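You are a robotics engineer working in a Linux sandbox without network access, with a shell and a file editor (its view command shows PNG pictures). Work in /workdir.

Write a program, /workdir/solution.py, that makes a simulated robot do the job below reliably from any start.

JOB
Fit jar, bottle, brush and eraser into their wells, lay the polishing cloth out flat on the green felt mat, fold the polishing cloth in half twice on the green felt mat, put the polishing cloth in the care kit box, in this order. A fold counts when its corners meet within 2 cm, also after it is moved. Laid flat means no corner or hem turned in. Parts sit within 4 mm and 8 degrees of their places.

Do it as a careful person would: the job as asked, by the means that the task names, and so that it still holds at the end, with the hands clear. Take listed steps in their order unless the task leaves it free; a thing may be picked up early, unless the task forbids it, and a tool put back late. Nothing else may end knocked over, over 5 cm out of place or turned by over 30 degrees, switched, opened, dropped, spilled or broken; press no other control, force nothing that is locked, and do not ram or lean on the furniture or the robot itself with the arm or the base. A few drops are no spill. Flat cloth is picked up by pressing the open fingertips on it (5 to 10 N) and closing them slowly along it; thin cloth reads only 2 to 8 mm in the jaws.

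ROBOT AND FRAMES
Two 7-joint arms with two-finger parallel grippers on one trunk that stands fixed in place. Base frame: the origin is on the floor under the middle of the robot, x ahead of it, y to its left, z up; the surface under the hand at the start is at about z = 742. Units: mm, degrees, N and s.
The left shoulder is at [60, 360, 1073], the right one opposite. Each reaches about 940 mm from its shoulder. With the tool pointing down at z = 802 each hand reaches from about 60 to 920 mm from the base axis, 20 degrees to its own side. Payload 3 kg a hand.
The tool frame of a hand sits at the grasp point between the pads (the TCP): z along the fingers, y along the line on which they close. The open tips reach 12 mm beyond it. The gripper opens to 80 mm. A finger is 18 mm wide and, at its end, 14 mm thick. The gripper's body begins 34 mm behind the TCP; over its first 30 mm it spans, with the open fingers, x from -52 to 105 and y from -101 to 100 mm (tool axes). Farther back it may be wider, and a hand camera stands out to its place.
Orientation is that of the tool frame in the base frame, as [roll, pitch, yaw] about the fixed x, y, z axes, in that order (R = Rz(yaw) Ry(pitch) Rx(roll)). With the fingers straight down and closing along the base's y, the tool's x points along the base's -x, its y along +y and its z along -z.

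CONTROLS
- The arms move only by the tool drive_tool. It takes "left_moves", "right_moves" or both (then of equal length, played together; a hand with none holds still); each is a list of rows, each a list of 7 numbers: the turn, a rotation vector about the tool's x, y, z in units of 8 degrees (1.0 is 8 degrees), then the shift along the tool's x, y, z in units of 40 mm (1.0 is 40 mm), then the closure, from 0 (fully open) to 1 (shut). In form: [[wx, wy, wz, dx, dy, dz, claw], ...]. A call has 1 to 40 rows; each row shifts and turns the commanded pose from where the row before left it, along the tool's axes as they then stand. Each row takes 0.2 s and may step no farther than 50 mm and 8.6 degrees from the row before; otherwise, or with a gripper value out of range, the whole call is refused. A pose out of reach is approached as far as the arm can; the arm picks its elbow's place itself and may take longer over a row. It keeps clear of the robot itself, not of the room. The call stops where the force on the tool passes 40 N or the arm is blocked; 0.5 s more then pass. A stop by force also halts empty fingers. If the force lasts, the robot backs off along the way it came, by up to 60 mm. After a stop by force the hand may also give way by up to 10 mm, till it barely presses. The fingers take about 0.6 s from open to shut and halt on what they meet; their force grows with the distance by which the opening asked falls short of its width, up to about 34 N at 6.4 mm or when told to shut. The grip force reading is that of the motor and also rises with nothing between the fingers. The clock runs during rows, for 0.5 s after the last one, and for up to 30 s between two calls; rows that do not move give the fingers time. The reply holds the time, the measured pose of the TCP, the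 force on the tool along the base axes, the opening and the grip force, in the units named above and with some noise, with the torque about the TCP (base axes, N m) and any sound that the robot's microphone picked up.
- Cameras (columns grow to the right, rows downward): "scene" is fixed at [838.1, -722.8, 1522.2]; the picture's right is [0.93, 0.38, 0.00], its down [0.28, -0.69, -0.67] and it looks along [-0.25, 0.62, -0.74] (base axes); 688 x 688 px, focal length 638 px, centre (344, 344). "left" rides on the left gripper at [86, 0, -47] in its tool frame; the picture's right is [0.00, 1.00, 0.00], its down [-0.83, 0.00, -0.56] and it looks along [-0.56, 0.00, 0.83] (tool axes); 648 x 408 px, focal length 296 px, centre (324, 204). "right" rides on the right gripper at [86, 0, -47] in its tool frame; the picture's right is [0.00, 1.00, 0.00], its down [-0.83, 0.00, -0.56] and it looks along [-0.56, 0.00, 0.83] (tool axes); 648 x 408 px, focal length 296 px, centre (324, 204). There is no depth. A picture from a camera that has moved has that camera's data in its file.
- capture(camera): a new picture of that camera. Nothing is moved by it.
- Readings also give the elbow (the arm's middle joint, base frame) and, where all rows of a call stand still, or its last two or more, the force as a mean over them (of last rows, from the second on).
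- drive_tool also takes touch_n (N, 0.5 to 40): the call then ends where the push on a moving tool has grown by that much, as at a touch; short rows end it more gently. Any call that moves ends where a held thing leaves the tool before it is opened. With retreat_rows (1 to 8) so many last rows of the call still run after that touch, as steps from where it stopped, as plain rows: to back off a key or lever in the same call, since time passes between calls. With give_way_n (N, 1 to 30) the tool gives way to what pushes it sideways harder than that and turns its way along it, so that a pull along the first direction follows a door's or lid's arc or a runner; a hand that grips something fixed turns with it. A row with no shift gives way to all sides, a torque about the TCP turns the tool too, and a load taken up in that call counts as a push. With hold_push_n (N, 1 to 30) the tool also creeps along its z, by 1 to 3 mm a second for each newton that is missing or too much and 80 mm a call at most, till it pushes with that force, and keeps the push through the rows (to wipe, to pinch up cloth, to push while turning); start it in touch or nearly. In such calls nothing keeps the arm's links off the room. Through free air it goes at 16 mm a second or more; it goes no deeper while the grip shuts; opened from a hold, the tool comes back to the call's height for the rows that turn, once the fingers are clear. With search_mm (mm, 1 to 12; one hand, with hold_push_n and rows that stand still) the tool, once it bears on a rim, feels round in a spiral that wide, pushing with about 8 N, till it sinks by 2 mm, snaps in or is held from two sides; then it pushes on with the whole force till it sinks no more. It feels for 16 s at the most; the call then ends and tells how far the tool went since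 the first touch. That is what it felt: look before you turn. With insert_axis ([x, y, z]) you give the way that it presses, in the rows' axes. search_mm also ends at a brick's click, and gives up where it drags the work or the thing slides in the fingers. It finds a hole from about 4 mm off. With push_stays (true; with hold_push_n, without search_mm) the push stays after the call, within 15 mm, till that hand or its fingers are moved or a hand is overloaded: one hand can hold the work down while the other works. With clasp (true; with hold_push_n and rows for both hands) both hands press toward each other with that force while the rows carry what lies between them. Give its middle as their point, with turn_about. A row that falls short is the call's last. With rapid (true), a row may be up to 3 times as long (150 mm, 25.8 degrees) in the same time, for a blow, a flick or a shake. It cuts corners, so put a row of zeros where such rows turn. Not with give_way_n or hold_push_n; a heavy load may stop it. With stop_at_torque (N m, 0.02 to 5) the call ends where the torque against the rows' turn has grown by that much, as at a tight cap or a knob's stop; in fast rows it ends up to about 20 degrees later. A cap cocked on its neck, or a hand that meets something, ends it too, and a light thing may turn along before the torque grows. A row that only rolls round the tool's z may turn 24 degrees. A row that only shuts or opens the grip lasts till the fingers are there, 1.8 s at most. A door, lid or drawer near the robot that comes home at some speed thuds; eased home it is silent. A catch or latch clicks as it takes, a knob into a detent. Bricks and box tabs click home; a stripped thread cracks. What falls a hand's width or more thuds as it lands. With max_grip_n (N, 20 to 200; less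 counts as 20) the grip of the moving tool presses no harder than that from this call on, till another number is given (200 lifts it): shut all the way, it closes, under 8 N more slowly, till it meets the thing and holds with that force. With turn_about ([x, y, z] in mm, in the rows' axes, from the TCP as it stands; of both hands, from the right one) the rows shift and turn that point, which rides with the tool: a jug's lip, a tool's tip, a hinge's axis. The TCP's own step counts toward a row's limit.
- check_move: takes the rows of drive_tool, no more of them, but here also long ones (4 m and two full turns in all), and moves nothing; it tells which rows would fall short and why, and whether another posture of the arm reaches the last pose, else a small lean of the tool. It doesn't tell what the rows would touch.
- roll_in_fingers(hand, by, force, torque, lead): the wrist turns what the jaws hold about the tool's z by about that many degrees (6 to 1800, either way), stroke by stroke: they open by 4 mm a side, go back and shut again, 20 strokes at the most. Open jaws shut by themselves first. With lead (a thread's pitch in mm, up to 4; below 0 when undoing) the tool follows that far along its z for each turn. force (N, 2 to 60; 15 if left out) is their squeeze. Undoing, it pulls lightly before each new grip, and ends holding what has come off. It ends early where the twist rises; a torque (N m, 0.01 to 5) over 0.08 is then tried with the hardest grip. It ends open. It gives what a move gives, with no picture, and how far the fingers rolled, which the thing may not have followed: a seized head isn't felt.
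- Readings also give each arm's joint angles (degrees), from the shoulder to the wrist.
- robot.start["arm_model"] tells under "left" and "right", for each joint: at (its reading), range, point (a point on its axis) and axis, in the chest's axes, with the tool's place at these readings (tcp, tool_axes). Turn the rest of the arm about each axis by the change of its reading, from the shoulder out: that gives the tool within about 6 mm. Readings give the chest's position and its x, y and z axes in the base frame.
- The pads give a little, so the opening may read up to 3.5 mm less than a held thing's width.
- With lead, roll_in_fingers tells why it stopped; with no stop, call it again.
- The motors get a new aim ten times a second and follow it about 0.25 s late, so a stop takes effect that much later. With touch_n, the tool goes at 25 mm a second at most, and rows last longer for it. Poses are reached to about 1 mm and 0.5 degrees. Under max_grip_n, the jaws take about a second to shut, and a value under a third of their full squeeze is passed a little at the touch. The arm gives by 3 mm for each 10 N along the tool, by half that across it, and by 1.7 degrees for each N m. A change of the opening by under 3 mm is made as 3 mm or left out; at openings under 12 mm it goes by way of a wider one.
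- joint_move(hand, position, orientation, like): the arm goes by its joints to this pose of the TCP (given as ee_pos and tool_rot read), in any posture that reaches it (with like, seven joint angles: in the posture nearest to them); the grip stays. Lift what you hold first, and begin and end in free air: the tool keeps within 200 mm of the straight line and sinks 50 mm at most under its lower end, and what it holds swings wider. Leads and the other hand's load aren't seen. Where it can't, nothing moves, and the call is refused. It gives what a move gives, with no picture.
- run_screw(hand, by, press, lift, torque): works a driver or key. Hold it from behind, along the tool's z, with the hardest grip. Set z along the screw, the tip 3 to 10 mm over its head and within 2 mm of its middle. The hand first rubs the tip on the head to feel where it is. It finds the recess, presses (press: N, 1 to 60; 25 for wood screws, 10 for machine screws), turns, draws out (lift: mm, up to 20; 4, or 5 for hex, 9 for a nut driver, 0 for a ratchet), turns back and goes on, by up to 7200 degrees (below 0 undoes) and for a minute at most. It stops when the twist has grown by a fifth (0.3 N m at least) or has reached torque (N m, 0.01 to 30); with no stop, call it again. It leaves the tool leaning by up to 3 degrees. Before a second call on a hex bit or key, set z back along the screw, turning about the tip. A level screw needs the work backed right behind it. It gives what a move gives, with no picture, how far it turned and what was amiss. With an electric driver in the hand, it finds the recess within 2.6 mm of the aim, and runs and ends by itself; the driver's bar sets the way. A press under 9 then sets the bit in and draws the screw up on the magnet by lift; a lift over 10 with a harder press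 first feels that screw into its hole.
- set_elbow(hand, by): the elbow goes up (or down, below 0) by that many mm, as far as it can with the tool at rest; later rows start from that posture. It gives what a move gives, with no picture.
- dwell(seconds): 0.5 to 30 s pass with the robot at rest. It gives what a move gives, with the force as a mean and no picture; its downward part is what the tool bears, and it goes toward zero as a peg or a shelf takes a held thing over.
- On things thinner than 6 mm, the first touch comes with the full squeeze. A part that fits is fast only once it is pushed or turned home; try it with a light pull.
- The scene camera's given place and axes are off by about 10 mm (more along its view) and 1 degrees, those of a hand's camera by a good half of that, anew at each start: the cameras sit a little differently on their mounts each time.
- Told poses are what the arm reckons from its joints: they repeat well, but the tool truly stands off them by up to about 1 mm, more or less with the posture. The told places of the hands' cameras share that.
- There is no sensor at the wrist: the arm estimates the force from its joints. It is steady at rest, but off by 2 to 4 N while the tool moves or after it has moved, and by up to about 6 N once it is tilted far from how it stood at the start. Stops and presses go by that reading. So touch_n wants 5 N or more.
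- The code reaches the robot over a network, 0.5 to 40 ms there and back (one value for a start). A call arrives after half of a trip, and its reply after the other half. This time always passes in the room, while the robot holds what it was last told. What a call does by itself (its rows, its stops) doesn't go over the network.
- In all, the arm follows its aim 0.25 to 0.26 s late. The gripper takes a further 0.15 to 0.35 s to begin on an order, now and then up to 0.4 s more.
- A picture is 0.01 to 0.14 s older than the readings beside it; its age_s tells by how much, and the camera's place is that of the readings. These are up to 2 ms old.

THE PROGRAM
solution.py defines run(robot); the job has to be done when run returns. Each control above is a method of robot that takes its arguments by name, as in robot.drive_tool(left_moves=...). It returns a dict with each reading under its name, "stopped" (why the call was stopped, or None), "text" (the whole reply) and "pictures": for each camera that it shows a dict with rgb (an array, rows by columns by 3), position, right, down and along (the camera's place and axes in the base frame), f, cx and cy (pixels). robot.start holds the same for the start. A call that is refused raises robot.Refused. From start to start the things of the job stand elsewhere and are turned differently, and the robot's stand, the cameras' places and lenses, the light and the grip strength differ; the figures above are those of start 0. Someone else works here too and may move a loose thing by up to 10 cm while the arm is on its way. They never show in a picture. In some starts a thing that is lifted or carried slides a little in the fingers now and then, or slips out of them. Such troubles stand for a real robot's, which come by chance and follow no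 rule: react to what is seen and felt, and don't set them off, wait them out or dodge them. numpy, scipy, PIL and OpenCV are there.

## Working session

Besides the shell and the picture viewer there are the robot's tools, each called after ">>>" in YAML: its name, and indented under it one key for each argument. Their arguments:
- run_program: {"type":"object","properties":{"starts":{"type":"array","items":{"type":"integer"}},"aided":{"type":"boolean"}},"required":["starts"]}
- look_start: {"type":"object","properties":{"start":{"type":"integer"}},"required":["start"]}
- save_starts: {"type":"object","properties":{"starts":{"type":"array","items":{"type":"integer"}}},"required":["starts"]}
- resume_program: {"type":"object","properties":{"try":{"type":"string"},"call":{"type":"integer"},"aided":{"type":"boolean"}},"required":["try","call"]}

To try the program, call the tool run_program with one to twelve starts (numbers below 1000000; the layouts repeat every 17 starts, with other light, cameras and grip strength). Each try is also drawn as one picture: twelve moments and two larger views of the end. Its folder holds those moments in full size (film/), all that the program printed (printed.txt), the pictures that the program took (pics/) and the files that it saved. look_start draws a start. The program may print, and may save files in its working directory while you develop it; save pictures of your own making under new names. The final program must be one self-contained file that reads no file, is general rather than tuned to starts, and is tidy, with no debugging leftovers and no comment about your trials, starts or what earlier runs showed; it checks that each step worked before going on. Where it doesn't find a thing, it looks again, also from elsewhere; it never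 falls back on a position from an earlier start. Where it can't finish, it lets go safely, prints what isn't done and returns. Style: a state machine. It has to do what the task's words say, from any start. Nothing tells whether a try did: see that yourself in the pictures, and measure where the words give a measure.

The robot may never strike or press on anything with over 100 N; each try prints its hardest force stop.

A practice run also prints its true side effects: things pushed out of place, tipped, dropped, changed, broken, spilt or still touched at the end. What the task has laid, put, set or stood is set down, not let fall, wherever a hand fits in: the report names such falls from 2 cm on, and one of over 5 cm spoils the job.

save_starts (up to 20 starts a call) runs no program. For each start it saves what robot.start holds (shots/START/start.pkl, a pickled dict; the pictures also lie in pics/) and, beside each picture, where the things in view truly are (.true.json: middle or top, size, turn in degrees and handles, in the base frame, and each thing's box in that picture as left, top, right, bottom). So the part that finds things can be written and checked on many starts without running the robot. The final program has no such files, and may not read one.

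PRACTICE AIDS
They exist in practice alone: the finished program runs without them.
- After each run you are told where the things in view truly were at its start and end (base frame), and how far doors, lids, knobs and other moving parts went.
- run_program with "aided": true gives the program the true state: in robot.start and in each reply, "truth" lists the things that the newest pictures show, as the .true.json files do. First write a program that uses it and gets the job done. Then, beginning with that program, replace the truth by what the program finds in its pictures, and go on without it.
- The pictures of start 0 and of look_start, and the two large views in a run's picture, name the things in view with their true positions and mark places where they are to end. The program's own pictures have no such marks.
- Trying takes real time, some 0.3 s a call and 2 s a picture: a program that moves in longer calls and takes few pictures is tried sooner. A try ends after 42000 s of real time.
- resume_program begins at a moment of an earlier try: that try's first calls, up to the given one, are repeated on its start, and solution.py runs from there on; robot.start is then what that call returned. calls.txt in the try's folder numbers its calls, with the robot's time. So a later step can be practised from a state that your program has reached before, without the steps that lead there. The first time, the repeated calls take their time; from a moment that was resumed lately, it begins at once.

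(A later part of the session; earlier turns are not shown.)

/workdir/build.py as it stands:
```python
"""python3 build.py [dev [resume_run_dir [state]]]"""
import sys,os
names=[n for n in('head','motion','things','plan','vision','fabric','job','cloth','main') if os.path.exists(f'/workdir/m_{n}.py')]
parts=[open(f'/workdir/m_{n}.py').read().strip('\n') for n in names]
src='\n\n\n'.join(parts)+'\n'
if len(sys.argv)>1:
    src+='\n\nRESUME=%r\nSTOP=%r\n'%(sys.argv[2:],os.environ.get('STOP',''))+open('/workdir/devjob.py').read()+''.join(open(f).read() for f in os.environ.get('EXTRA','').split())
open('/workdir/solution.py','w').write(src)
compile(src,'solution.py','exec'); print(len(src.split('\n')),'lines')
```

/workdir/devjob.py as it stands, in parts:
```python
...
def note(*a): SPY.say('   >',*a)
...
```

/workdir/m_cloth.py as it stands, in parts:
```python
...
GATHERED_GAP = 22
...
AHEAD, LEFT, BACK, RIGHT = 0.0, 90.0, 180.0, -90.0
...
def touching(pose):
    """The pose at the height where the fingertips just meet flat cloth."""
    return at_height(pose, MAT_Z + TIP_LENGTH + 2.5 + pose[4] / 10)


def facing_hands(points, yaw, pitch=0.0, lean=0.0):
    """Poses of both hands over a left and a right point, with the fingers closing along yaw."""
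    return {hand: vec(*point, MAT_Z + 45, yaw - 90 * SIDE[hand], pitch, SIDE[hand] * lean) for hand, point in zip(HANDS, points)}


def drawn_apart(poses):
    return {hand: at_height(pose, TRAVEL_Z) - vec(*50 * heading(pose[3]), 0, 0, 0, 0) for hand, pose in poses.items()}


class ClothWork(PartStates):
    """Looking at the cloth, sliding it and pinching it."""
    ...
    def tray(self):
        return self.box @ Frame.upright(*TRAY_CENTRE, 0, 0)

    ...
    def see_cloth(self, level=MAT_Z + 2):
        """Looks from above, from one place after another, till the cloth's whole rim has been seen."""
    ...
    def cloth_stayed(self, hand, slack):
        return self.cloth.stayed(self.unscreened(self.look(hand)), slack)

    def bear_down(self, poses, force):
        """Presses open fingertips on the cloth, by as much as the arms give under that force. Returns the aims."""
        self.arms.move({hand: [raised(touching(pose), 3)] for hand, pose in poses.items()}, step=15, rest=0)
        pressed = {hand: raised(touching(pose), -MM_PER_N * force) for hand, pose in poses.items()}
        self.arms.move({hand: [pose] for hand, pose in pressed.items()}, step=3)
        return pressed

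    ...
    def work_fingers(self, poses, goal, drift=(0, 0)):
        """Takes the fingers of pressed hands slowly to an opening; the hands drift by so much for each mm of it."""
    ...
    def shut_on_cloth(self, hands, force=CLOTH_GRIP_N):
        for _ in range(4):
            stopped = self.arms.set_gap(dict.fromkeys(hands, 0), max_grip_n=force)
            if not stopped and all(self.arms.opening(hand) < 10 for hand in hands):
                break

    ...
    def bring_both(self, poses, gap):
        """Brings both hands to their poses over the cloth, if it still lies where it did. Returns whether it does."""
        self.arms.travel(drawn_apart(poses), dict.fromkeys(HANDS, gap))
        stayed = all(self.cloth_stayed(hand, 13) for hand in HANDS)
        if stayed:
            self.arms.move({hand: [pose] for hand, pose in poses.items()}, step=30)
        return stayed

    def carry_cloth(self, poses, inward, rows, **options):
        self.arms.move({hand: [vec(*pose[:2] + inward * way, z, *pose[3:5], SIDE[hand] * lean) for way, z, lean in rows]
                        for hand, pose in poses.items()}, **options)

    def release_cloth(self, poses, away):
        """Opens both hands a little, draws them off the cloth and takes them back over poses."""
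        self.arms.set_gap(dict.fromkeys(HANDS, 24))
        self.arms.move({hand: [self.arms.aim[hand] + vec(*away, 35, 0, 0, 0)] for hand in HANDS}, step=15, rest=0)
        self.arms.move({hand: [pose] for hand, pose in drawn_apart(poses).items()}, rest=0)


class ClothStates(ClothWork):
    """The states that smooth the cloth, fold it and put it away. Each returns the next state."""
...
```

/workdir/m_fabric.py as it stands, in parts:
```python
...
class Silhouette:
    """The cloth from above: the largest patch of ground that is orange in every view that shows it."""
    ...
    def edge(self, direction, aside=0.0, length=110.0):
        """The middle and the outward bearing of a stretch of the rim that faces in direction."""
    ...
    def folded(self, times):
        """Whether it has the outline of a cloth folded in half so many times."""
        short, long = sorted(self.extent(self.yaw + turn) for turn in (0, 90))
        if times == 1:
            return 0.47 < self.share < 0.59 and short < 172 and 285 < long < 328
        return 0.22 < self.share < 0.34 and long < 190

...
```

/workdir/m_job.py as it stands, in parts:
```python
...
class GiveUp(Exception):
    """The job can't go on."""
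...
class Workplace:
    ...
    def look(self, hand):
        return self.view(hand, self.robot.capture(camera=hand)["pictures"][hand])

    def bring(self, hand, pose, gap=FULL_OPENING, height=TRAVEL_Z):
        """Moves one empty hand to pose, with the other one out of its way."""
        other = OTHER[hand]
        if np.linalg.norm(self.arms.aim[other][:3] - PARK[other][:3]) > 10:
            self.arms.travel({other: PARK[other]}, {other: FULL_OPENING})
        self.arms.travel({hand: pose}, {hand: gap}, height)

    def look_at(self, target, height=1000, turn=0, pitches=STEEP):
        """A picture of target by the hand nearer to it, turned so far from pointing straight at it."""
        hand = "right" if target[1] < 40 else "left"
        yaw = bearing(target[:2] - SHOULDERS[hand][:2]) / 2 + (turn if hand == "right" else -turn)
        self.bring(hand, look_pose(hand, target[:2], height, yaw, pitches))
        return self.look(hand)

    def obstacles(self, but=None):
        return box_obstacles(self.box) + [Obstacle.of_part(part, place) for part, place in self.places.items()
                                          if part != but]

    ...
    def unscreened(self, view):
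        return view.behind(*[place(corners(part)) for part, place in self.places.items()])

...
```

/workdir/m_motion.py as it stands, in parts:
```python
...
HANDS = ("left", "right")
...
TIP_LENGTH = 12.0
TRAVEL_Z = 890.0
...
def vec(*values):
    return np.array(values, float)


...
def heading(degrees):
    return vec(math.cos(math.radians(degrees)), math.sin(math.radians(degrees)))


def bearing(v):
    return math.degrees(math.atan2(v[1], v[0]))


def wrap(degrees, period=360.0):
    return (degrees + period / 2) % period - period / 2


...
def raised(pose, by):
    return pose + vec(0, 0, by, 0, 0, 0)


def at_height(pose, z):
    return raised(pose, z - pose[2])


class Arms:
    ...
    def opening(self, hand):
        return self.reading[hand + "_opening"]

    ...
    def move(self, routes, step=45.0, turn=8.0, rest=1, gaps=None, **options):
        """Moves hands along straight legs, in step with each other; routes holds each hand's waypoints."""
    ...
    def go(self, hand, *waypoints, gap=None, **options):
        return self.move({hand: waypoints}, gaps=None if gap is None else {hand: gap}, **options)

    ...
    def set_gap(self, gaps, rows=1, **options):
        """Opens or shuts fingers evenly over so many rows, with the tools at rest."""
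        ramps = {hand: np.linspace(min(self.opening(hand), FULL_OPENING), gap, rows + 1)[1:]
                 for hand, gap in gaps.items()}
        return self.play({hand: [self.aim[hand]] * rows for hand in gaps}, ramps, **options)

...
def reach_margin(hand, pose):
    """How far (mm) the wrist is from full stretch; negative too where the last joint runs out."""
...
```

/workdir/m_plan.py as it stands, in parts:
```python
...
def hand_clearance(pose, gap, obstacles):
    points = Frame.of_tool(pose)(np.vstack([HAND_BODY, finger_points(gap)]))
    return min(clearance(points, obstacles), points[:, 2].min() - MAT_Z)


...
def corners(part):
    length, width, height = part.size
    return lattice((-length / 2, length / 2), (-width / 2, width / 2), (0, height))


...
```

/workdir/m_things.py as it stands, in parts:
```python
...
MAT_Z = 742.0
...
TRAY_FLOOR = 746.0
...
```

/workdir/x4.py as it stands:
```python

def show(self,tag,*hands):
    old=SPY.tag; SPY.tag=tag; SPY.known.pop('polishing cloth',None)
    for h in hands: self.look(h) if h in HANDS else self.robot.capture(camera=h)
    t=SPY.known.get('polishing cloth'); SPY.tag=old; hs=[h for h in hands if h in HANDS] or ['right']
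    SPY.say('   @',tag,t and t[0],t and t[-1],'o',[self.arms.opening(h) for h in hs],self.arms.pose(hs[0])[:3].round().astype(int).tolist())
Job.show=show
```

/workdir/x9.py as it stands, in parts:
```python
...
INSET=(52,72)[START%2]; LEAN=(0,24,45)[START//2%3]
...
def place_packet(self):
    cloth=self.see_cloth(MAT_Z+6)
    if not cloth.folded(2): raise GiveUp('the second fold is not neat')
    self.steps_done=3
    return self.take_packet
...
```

View /workdir/v/a.jpg

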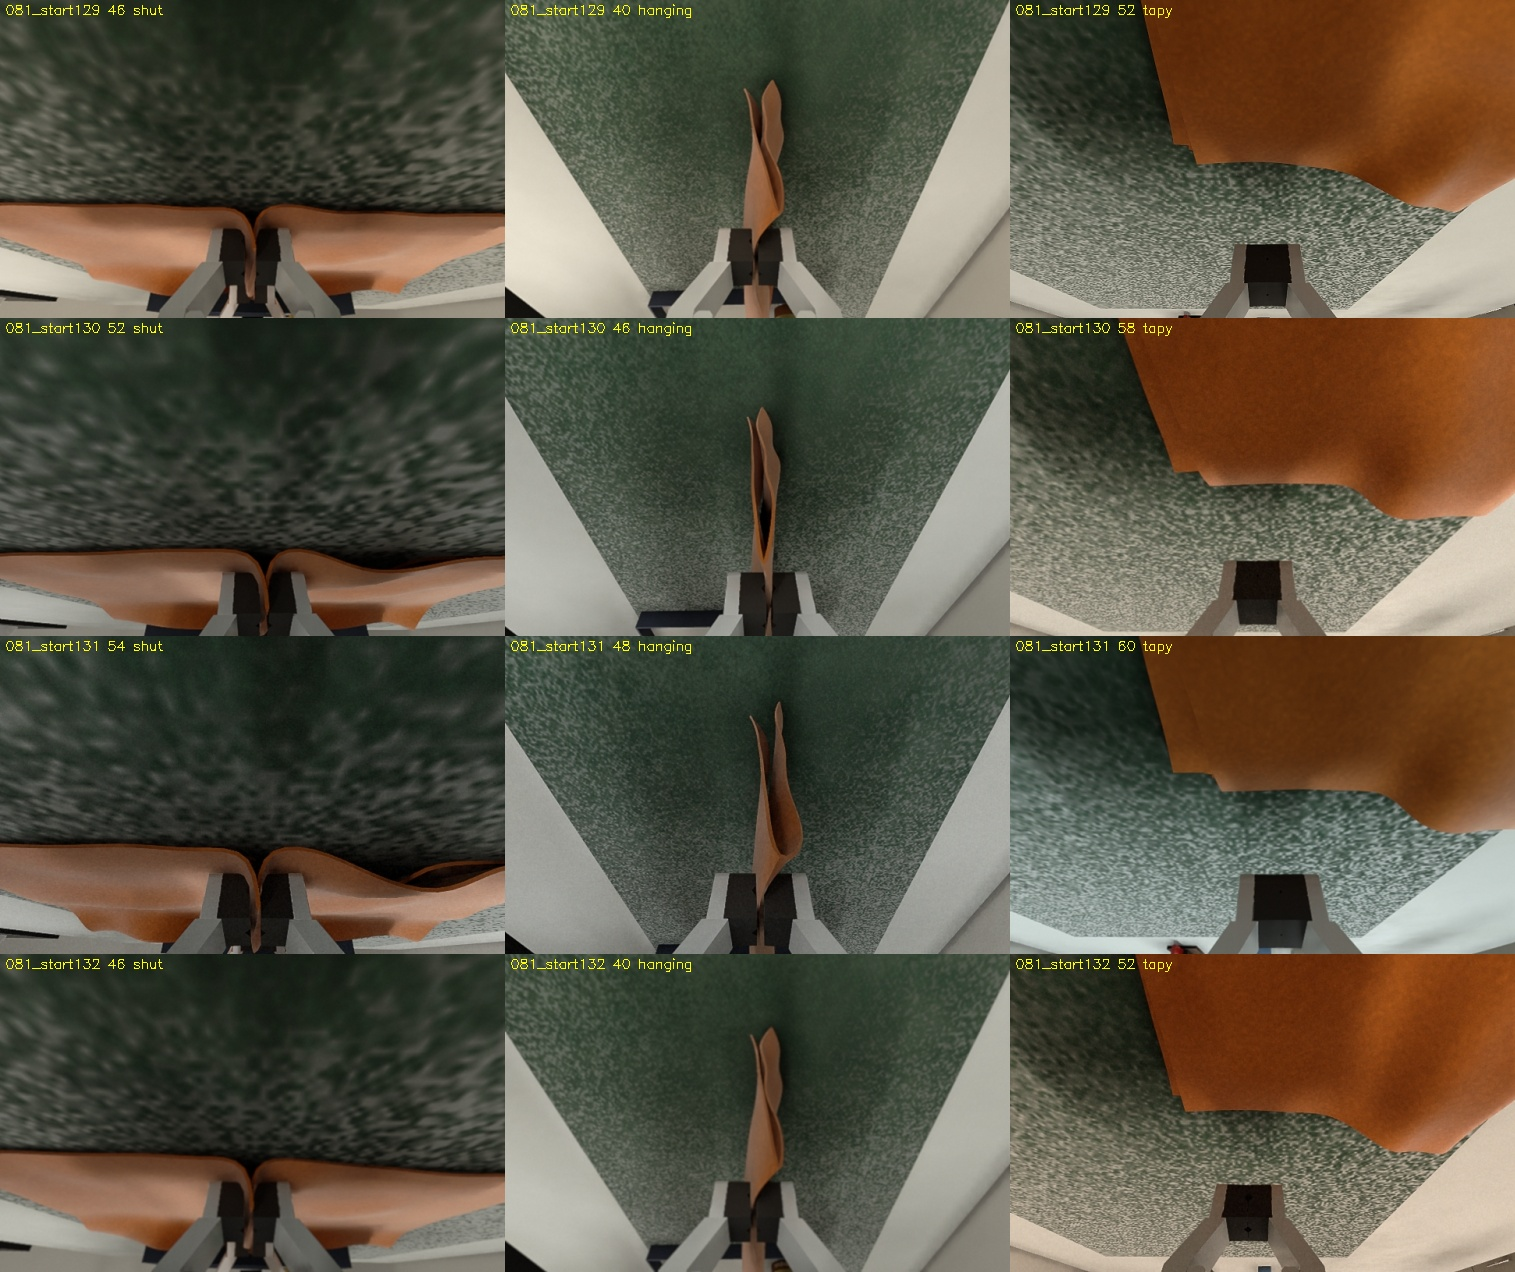

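```bash
cd /workdir && sed -n 236,252p old_cloth6.txt && cat > x8.py <<'E'

import os
START=int((os.getcwd().split('start')[-1].split('/')[0] or 0) if 'start' in os.getcwd() else 0)
STOW=START%2; GAP=(57,75)[START//2%2]; INSET=(12,20)[START//4%2]; FORCE=18
ClothWork.strip_home=property(lambda self: self.home)
def fold_twice(self):
    arms=self.arms; cloth=self.cloth
    print('VARIANT',START,'stow',STOW,'gap',GAP,'inset',INSET)
    near,_,_,far=cloth.corners(cloth.yaw)
    yaw=bearing(far-near); middle=(near+far)/2; inward=-heading(yaw)
    poses=facing_hands([middle+i*heading(yaw+RIGHT) for i in (INSET,INSET+97)],yaw,20,-FORCE/32)
    if not self.bring_both(poses,GAP): return self.place_strip
    self.work_fingers(self.bear_down(poses,FORCE),GATHERED_GAP)
    for _ in range(3):
        if not arms.move({h:[raised(touching(p),2)] for h,p in poses.items()},step=4): break
    self.shut_on_cloth(poses); self.show('Dlift','left','right')
    if not (2.95<arms.opening('left')<10 and 1.2<arms.opening('right')<10):
        arms.set_gap(dict.fromkeys(poses,GATHERED_GAP))
        self.work_fingers(self.bear_down(poses,FORCE),GAP)
        arms.move({h:[raised(arms.aim[h],45)] for h in HANDS},step=15,rest=0)
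        arms.move({h:[p] for h,p in drawn_apart(poses).items()},rest=0)
        return self.place_strip
    less=(GAP-57)/2
    self.carry_cloth(poses,inward,((0,800,0),(0,860-less,0),(-45,898-less,4),(-95,906-less,10)),step=22,rest=2)
    self.show('hang','left')
    self.carry_cloth(poses,inward,((-85,885-less,12),(-25,877-less,24),(35,855-less,38),(85,832-less/2,47),(135-less,811,50)),step=15,rest=0)
    self.show('over','left')
    self.release_cloth(poses,40*inward)
    self.show('after','left')
    cloth.centre=cloth.centre+70*inward
    return self.square_test
ClothStates.fold_twice=fold_twice
def squeeze(self,cloth,direction,floor,gaps,tag):
    arms=self.arms; out=heading(direction); side=heading(direction+90)
    tip=(cloth.rim@out).max(); band=cloth.rim[np.abs(cloth.rim@out-tip+20)<1.5]@side
    spot=out*(tip-11)+side*(band.max()+band.min())/2; wide=min(80,np.ptp(band)+14)
    options=[(min(reach_margin(h,p),40)+10*(flip==0),h,p) for h in HANDS for flip in (0,-180,180) for p in [vec(*spot,floor+TIP_LENGTH,wrap(direction)+flip,0,0)]]
    _,h,pose=max(options,key=lambda o:o[0])
    room=hand_clearance(raised(pose,4),wide,self.obstacles()[:5]+self.obstacles()[6:])
    note('squeeze',h,pose,'width',np.ptp(band),'room',room)
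    if room<1: return
    self.bring(h,at_height(pose,850),wide); self.show(tag+'0',h)
    arms.go(h,raised(pose,30),step=30,rest=0)
    arms.go(h,raised(pose,5),step=12,rest=0)
    low=raised(pose,-1.2)
    arms.go(h,low,step=3)
    for g in gaps:
        self.work_fingers({h:low},g); self.look(h)
        arms.set_gap({h:wide},rows=2); self.show(tag+str(g),h)
    arms.go(h,raised(pose,60),step=25,rest=0)
def square_test(self):
    cloth=self.see_cloth(MAT_Z+4)
    if not cloth.folded(2): raise GiveUp('the second fold is not neat')
    squeeze(self,cloth,cloth.yaw+45,MAT_Z,(40,30,20),'Q')
    return self.place_packet
ClothStates.square_test=square_test
def place_packet(self):
    cloth=self.see_cloth(MAT_Z+6)
    self.steps_done=3
    return self.take_side if STOW else self.take_packet
ClothStates.place_packet=place_packet
def take_side(self):
    arms=self.arms; cloth=self.cloth; h='right'; gap=57
    crease,facing=cloth.edge(cloth.yaw+RIGHT); yaw=facing-RIGHT; inward=heading(yaw+LEFT)
    pose=vec(*crease+inward*(46-gap/2),MAT_Z+45,yaw,0,3)
    self.bring(h,at_height(pose,TRAVEL_Z),gap)
    if not self.cloth_stayed(h,10): return self.place_packet
    arms.go(h,pose,step=30,rest=0)
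    self.work_fingers(self.bear_down({h:pose},9),18,inward/2)
    shut=raised(touching(pose),2)+vec(*inward*(gap-14)/2,0,0,0,0)
    arms.go(h,shut,step=4)
    for _ in range(3):
        if not arms.set_gap({h:0},max_grip_n=200): break
    self.show('Slift',h)
    start=arms.aim[h]; yaw=self.box.yaw
    at=lambda y,z,roll: vec(*self.tray((0,y,0))[:2],z,yaw,0,roll)
    arms.go(h,start+vec(0,-12,15,0,0,5),at(135,800,15),at(100,806,20),step=16,rest=0); self.show('Swall',h)
    arms.go(h,at(-10,806,20),step=16,rest=0); self.show('Sin',h)
    arms.go(h,at(-40,785,20),at(-50,777,20),step=10); self.show('Sdown',h)
    arms.set_gap({h:30})
    arms.go(h,arms.aim[h]+vec(0,-14,40,0,0,0),at(-30,860,0),step=15)
    return self.check_packet
ClothStates.take_side=take_side
DRAW_PATH=((-115,180),(-110,103),(-70,33),(-5,-10),(58,-55))
def check_packet(self):
    view=self.look_at(self.tray((-20,0,0)),1000); self.show('boxed','right')
    cloth=Silhouette([self.unscreened(view)],self.mat.origin,TRAY_FLOOR+4)
    if not STOW: squeeze(self,cloth,cloth.yaw+135,TRAY_FLOOR,(40,30,20),'R')
    self.look_at(self.tray((-20,0,0)),1000)
    self.steps_done=4
ClothStates.check_packet=check_packet
E
sed -i "s/^    for n in set(re.findall(r'self\\\\.(\\\\w+)(?= if | else |\$|,|\\\\))',src,re.M))|{name}:/&/" devjob.py
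EXTRA="x4.py x8.py" python3 build.py dev && python3 dry.py 088_start144 fold_twice square_test:take_packet take_side:take_packet take_packet stow_packet 2>&1 | cut -c1-150
```

```text
        return self.study_cloth

    def fold_once(self):
        near_left, near_right, far_right, far_left = self.cloth.corners(self.cloth.yaw)
        left, right = (near_left + far_left) / 2, (near_right + far_right) / 2
        inward = 35 * unit(right - left)
        self.fold(FIRST_FOLD, left + inward, right - inward)
        if not self.see_cloth().folded(1):
            return self.study_cloth
        self.steps_done = 2
        return self.turn_strip

    def turn_strip(self):
        """Turns the once folded cloth a quarter, so that its open side faces left."""
        self.slide_cloth(vec(*self.cloth.centre, self.cloth.yaw), vec(*self.home, 90))
        return self.fold_twice

1918 lines
== fold_twice [650.1  26.2] -2.3293991088867188
VARIANT 9 stow 1 gap 57 inset 12
1 1 l [431, 420, 1000, 0, 0, 0] o80 reach 228 body 292 r [585, 23, 1029, 18, -10, 0] o80 reach 82 body 239
2 13 l [650, 135, 890, -92, 20, -1] o57 reach 180 body 144 r [644, -61, 890, 88, 20, 1] o57 reach 94 body 118
3 5 l [649, 86, 787, -92, 20, -1] o57 reach 158 body 41 r [646, -11, 787, 88, 20, 1] o57 reach 135 body 41
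4 2 l [649, 86, 762, -92, 20, -1] o57 reach 153 body 15 r [646, -11, 762, 88, 20, 1] o57 reach 130 body 15
5 6 l [649, 86, 749, -92, 20, -1] o57 reach 150 body 2 r [646, -11, 749, 88, 20, 1] o57 reach 127 body 2
6 7 l [649, 86, 749, -92, 20, -1] o22 reach 150 body 2 r [646, -11, 749, 88, 20, 1] o22 reach 127 body 2
7 4 l [649, 86, 760, -92, 20, -1] o22 reach 151 body 6 r [646, -11, 760, 88, 20, 1] o22 reach 128 body 6
8 1 l [649, 86, 760, -92, 20, -1] o4 reach 153 body 14 r [646, -11, 760, 88, 20, 1] o4 reach 130 body 14
    ('Dlift', 'left', 'right')
9 13 l [744, 83, 906, -92, 20, 10] o4 reach 109 body 34 r [741, -14, 906, 88, 20, -10] o4 reach 90 body 34
    ('hang', 'left')
10 20 l [514, 89, 811, -92, 20, 50] o4 reach 117 body 9 r [511, -8, 811, 88, 20, -50] o4 reach 97 body 9
    ('over', 'left')
11 1 l [514, 89, 811, -92, 20, 50] o24 reach 280 body 9 r [511, -8, 811, 88, 20, -50] o24 reach 293 body 9
12 4 l [474, 91, 846, -92, 20, 50] o24 reach 282 body 18 r [471, -6, 846, 88, 20, -50] o24 reach 284 body 18
13 7 l [650, 135, 890, -92, 20, -1] o24 reach 180 body 62 r [644, -61, 890, 88, 20, 1] o24 reach 166 body 62
    ('after', 'left')
-> <bound method square_test of <solution.Job object at 0x7f16833a38c0>>
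== square_test [659.2  53.5] 1.5911403894424438
   > squeeze left [724.1 121.5 754.   46.6   0.    0. ] width 63.65434074973513 room 4.0
14 1 l [625, 38, 1030, -15, -20, 0] o80 reach 45 body 240
15 10 l [724, 121, 890, 47, 0, 0] o78 reach 55 body 182
16 3 l [724, 121, 850, 47, 0, 0] o78 reach 77 body 142
    ('Q0', 'left')
17 3 l [724, 121, 784, 47, 0, 0] o78 reach 77 body 76
18 3 l [724, 121, 759, 47, 0, 0] o78 reach 77 body 51
19 4 l [724, 121, 753, 47, 0, 0] o78 reach 77 body 45
20 8 l [724, 121, 753, 47, 0, 0] o40 reach 77 body 45
21 2 l [724, 121, 753, 47, 0, 0] o78 reach 77 body 45
    ('Q40', 'left')
22 10 l [724, 121, 753, 47, 0, 0] o30 reach 77 body 45
23 2 l [724, 121, 753, 47, 0, 0] o78 reach 77 body 45
    ('Q30', 'left')
24 12 l [724, 121, 753, 47, 0, 0] o20 reach 77 body 45
25 2 l [724, 121, 753, 47, 0, 0] o78 reach 77 body 45
    ('Q20', 'left')
26 3 l [724, 121, 814, 47, 0, 0] o78 reach 77 body 65
-> <bound method place_packet of <solution.Job object at 0x7f1682995310>>
== take_side [659.2  53.5] 1.5911403894424438
27 1 l [625, 38, 1030, -15, -20, 0] o80 reach 45 body 240
28 11 l [430, 420, 1000, 0, 0, 0] o80 reach 87 body 260
29 1 r [430, -440, 1000, 0, 0, 0] o80 reach 235 body 266
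30 13 r [659, -9, 890, 8, 0, 3] o57 reach 104 body 126
31 4 r [659, -9, 787, 8, 0, 3] o57 reach 99 body 49
32 2 r [659, -9, 760, 8, 0, 3] o57 reach 94 body 46
33 4 r [659, -9, 752, 8, 0, 3] o57 reach 93 body 38
34 8 r [656, 10, 752, 8, 0, 3] o18 reach 86 body 38
35 3 r [656, 12, 758, 8, 0, 3] o18 reach 86 body 42
36 1 r [656, 12, 758, 8, 0, 3] o4 reach 86 body 45
    ('Slift', 'right')
37 14 r [666, -170, 806, 0, 0, 20] o4 reach 93 body 28
    ('Swall', 'right')
38 7 r [665, -280, 806, 0, 0, 20] o4 reach 174 body 35
    ('Sin', 'right')
39 7 r [665, -320, 777, 0, 0, 20] o4 reach 179 body 19
    ('Sdown', 'right')
40 1 r [665, -320, 777, 0, 0, 20] o30 reach 179 body 19
41 8 r [665, -300, 860, 0, 0, 0] o30 reach 181 body 31
-> <bound method check_packet of <solution.Job object at 0x7f1678040910>>
== take_packet [659.2  53.5] 1.5911403894424438
42 1 l [625, 38, 1030, -15, -20, 0] o80 reach 45 body 240
43 11 l [430, 420, 1000, 0, 0, 0] o80 reach 87 body 260
44 1 r [430, -440, 1000, 0, 0, 0] o80 reach 235 body 266
45 12 r [604, -18, 890, 50, 0, 0] o80 reach 151 body 141
46 3 r [604, -18, 792, 50, 0, 0] o80 reach 147 body 58
47 3 r [604, -18, 760, 50, 0, 0] o80 reach 142 body 51
48 4 r [604, -18, 753, 50, 0, 0] o80 reach 140 body 45
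49 12 r [604, -18, 753, 50, 0, 0] o22 reach 140 body 45
50 2 r [604, -18, 756, 50, 0, 0] o22 reach 141 body 48
51 1 r [604, -18, 756, 50, 0, 0] o4 reach 141 body 48
-> <bound method ClothStates.stow_packet of <solution.Job object at 0x7f1679122780>>
== stow_packet [659.2  53.5] 1.5911403894424438
52 36 r [723, -327, 818, 130, -15, 0] o4 reach 109 body 6
53 1 r [723, -327, 818, 130, -15, 0] o24 reach 144 body 9
54 7 r [739, -346, 893, 130, -15, 0] o24 reach 140 body 15
-> <bound method check_packet of <solution.Job object at 0x7f1679122d70>>
```

```bash
cd /workdir; ls; wc -l m_*.py x8.py devjob.py x4.py; cat x8.py
```

```text
__pycache__
at.py
build.py
dev.py
dev_drop.py
devjob.py
dry.py
ed.py
f1.py
fs.py
geo.py
lib0.py
lp.py
m_cloth.py
m_fabric.py
m_head.py
m_job.py
m_main.py
m_motion.py
m_plan.py
m_things.py
m_vision.py
mont.py
mp.py
ms.py
mz.py
old_cloth1.txt
old_cloth2.txt
old_cloth3.txt
old_cloth4.txt
old_cloth5.txt
old_cloth6.txt
pics
pk.py
pt.py
rect.py
runs
s1.py
s2.py
shots
sm.py
sn.py
so.py
solution.py
sp.py
sq.py
start0
sv.py
t1.py
t10.py
t11.py
t12.py
t13.py
t14.py
t15.py
t16.py
t17.py
t2.py
t3.py
t4.py
t5.py
t6.py
t7.py
t8.py
t9.py
t_plan.py
tf.py
tl.py
tp.py
tv.py
tv2.py
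tv3.py
tv4.py
tx.py
v
v2.sh
vw.py
wb.py
x1.py
x2.py
x3.py
x4.py
x5.py
x6.py
x7.py
x8.py
x9.py
zm.py
zs.py
  366 m_cloth.py
   97 m_fabric.py
   14 m_head.py
  357 m_job.py
   33 m_main.py
  181 m_motion.py
  181 m_plan.py
   86 m_things.py
  415 m_vision.py
   91 x8.py
   72 devjob.py
    7 x4.py
 1900 total

import os
START=int((os.getcwd().split('start')[-1].split('/')[0] or 0) if 'start' in os.getcwd() else 0)
STOW=START%2; GAP=(57,75)[START//2%2]; INSET=(12,20)[START//4%2]; FORCE=18
ClothWork.strip_home=property(lambda self: self.home)
def fold_twice(self):
    arms=self.arms; cloth=self.cloth
    print('VARIANT',START,'stow',STOW,'gap',GAP,'inset',INSET)
    near,_,_,far=cloth.corners(cloth.yaw)
    yaw=bearing(far-near); middle=(near+far)/2; inward=-heading(yaw)
    poses=facing_hands([middle+i*heading(yaw+RIGHT) for i in (INSET,INSET+97)],yaw,20,-FORCE/32)
    if not self.bring_both(poses,GAP): return self.place_strip
    self.work_fingers(self.bear_down(poses,FORCE),GATHERED_GAP)
    for _ in range(3):
        if not arms.move({h:[raised(touching(p),2)] for h,p in poses.items()},step=4): break
    self.shut_on_cloth(poses); self.show('Dlift','left','right')
    if not (2.95<arms.opening('left')<10 and 1.2<arms.opening('right')<10):
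        arms.set_gap(dict.fromkeys(poses,GATHERED_GAP))
        self.work_fingers(self.bear_down(poses,FORCE),GAP)
        arms.move({h:[raised(arms.aim[h],45)] for h in HANDS},step=15,rest=0)
        arms.move({h:[p] for h,p in drawn_apart(poses).items()},rest=0)
        return self.place_strip
    less=(GAP-57)/2
    self.carry_cloth(poses,inward,((0,800,0),(0,860-less,0),(-45,898-less,4),(-95,906-less,10)),step=22,rest=2)
    self.show('hang','left')
    self.carry_cloth(poses,inward,((-85,885-less,12),(-25,877-less,24),(35,855-less,38),(85,832-less/2,47),(135-less,811,50)),step=15,rest=0)
    self.show('over','left')
    self.release_cloth(poses,40*inward)
    self.show('after','left')
    cloth.centre=cloth.centre+70*inward
    return self.square_test
ClothStates.fold_twice=fold_twice
def squeeze(self,cloth,direction,floor,gaps,tag):
    arms=self.arms; out=heading(direction); side=heading(direction+90)
    tip=(cloth.rim@out).max(); band=cloth.rim[np.abs(cloth.rim@out-tip+20)<1.5]@side
    spot=out*(tip-11)+side*(band.max()+band.min())/2; wide=min(80,np.ptp(band)+14)
    options=[(min(reach_margin(h,p),40)+10*(flip==0),h,p) for h in HANDS for flip in (0,-180,180) for p in [vec(*spot,floor+TIP_LENGTH,wrap(direction)+flip,0,0)]]
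    _,h,pose=max(options,key=lambda o:o[0])
    room=hand_clearance(raised(pose,4),wide,self.obstacles()[:5]+self.obstacles()[6:])
    note('squeeze',h,pose,'width',np.ptp(band),'room',room)
    if room<1: return
    self.bring(h,at_height(pose,850),wide); self.show(tag+'0',h)
    arms.go(h,raised(pose,30),step=30,rest=0)
    arms.go(h,raised(pose,5),step=12,rest=0)
    low=raised(pose,-1.2)
    arms.go(h,low,step=3)
    for g in gaps:
        self.work_fingers({h:low},g); self.look(h)
        arms.set_gap({h:wide},rows=2); self.show(tag+str(g),h)
    arms.go(h,raised(pose,60),step=25,rest=0)
def square_test(self):
    cloth=self.see_cloth(MAT_Z+4)
    if not cloth.folded(2): raise GiveUp('the second fold is not neat')
    squeeze(self,cloth,cloth.yaw+45,MAT_Z,(40,30,20),'Q')
    return self.place_packet
ClothStates.square_test=square_test
def place_packet(self):
    cloth=self.see_cloth(MAT_Z+6)
    self.steps_done=3
    return self.take_side if STOW else self.take_packet
ClothStates.place_packet=place_packet
def take_side(self):
    arms=self.arms; cloth=self.cloth; h='right'; gap=57
    crease,facing=cloth.edge(cloth.yaw+RIGHT); yaw=facing-RIGHT; inward=heading(yaw+LEFT)
    pose=vec(*crease+inward*(46-gap/2),MAT_Z+45,yaw,0,3)
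    self.bring(h,at_height(pose,TRAVEL_Z),gap)
    if not self.cloth_stayed(h,10): return self.place_packet
    arms.go(h,pose,step=30,rest=0)
    self.work_fingers(self.bear_down({h:pose},9),18,inward/2)
    shut=raised(touching(pose),2)+vec(*inward*(gap-14)/2,0,0,0,0)
    arms.go(h,shut,step=4)
    for _ in range(3):
        if not arms.set_gap({h:0},max_grip_n=200): break
    self.show('Slift',h)
    start=arms.aim[h]; yaw=self.box.yaw
    at=lambda y,z,roll: vec(*self.tray((0,y,0))[:2],z,yaw,0,roll)
    arms.go(h,start+vec(0,-12,15,0,0,5),at(135,800,15),at(100,806,20),step=16,rest=0); self.show('Swall',h)
    arms.go(h,at(-10,806,20),step=16,rest=0); self.show('Sin',h)
    arms.go(h,at(-40,785,20),at(-50,777,20),step=10); self.show('Sdown',h)
    arms.set_gap({h:30})
    arms.go(h,arms.aim[h]+vec(0,-14,40,0,0,0),at(-30,860,0),step=15)
    return self.check_packet
ClothStates.take_side=take_side
DRAW_PATH=((-115,180),(-110,103),(-70,33),(-5,-10),(58,-55))
def check_packet(self):
    view=self.look_at(self.tray((-20,0,0)),1000); self.show('boxed','right')
    cloth=Silhouette([self.unscreened(view)],self.mat.origin,TRAY_FLOOR+4)
    if not STOW: squeeze(self,cloth,cloth.yaw+135,TRAY_FLOOR,(40,30,20),'R')
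    self.look_at(self.tray((-20,0,0)),1000)
    self.steps_done=4
ClothStates.check_packet=check_packet
```

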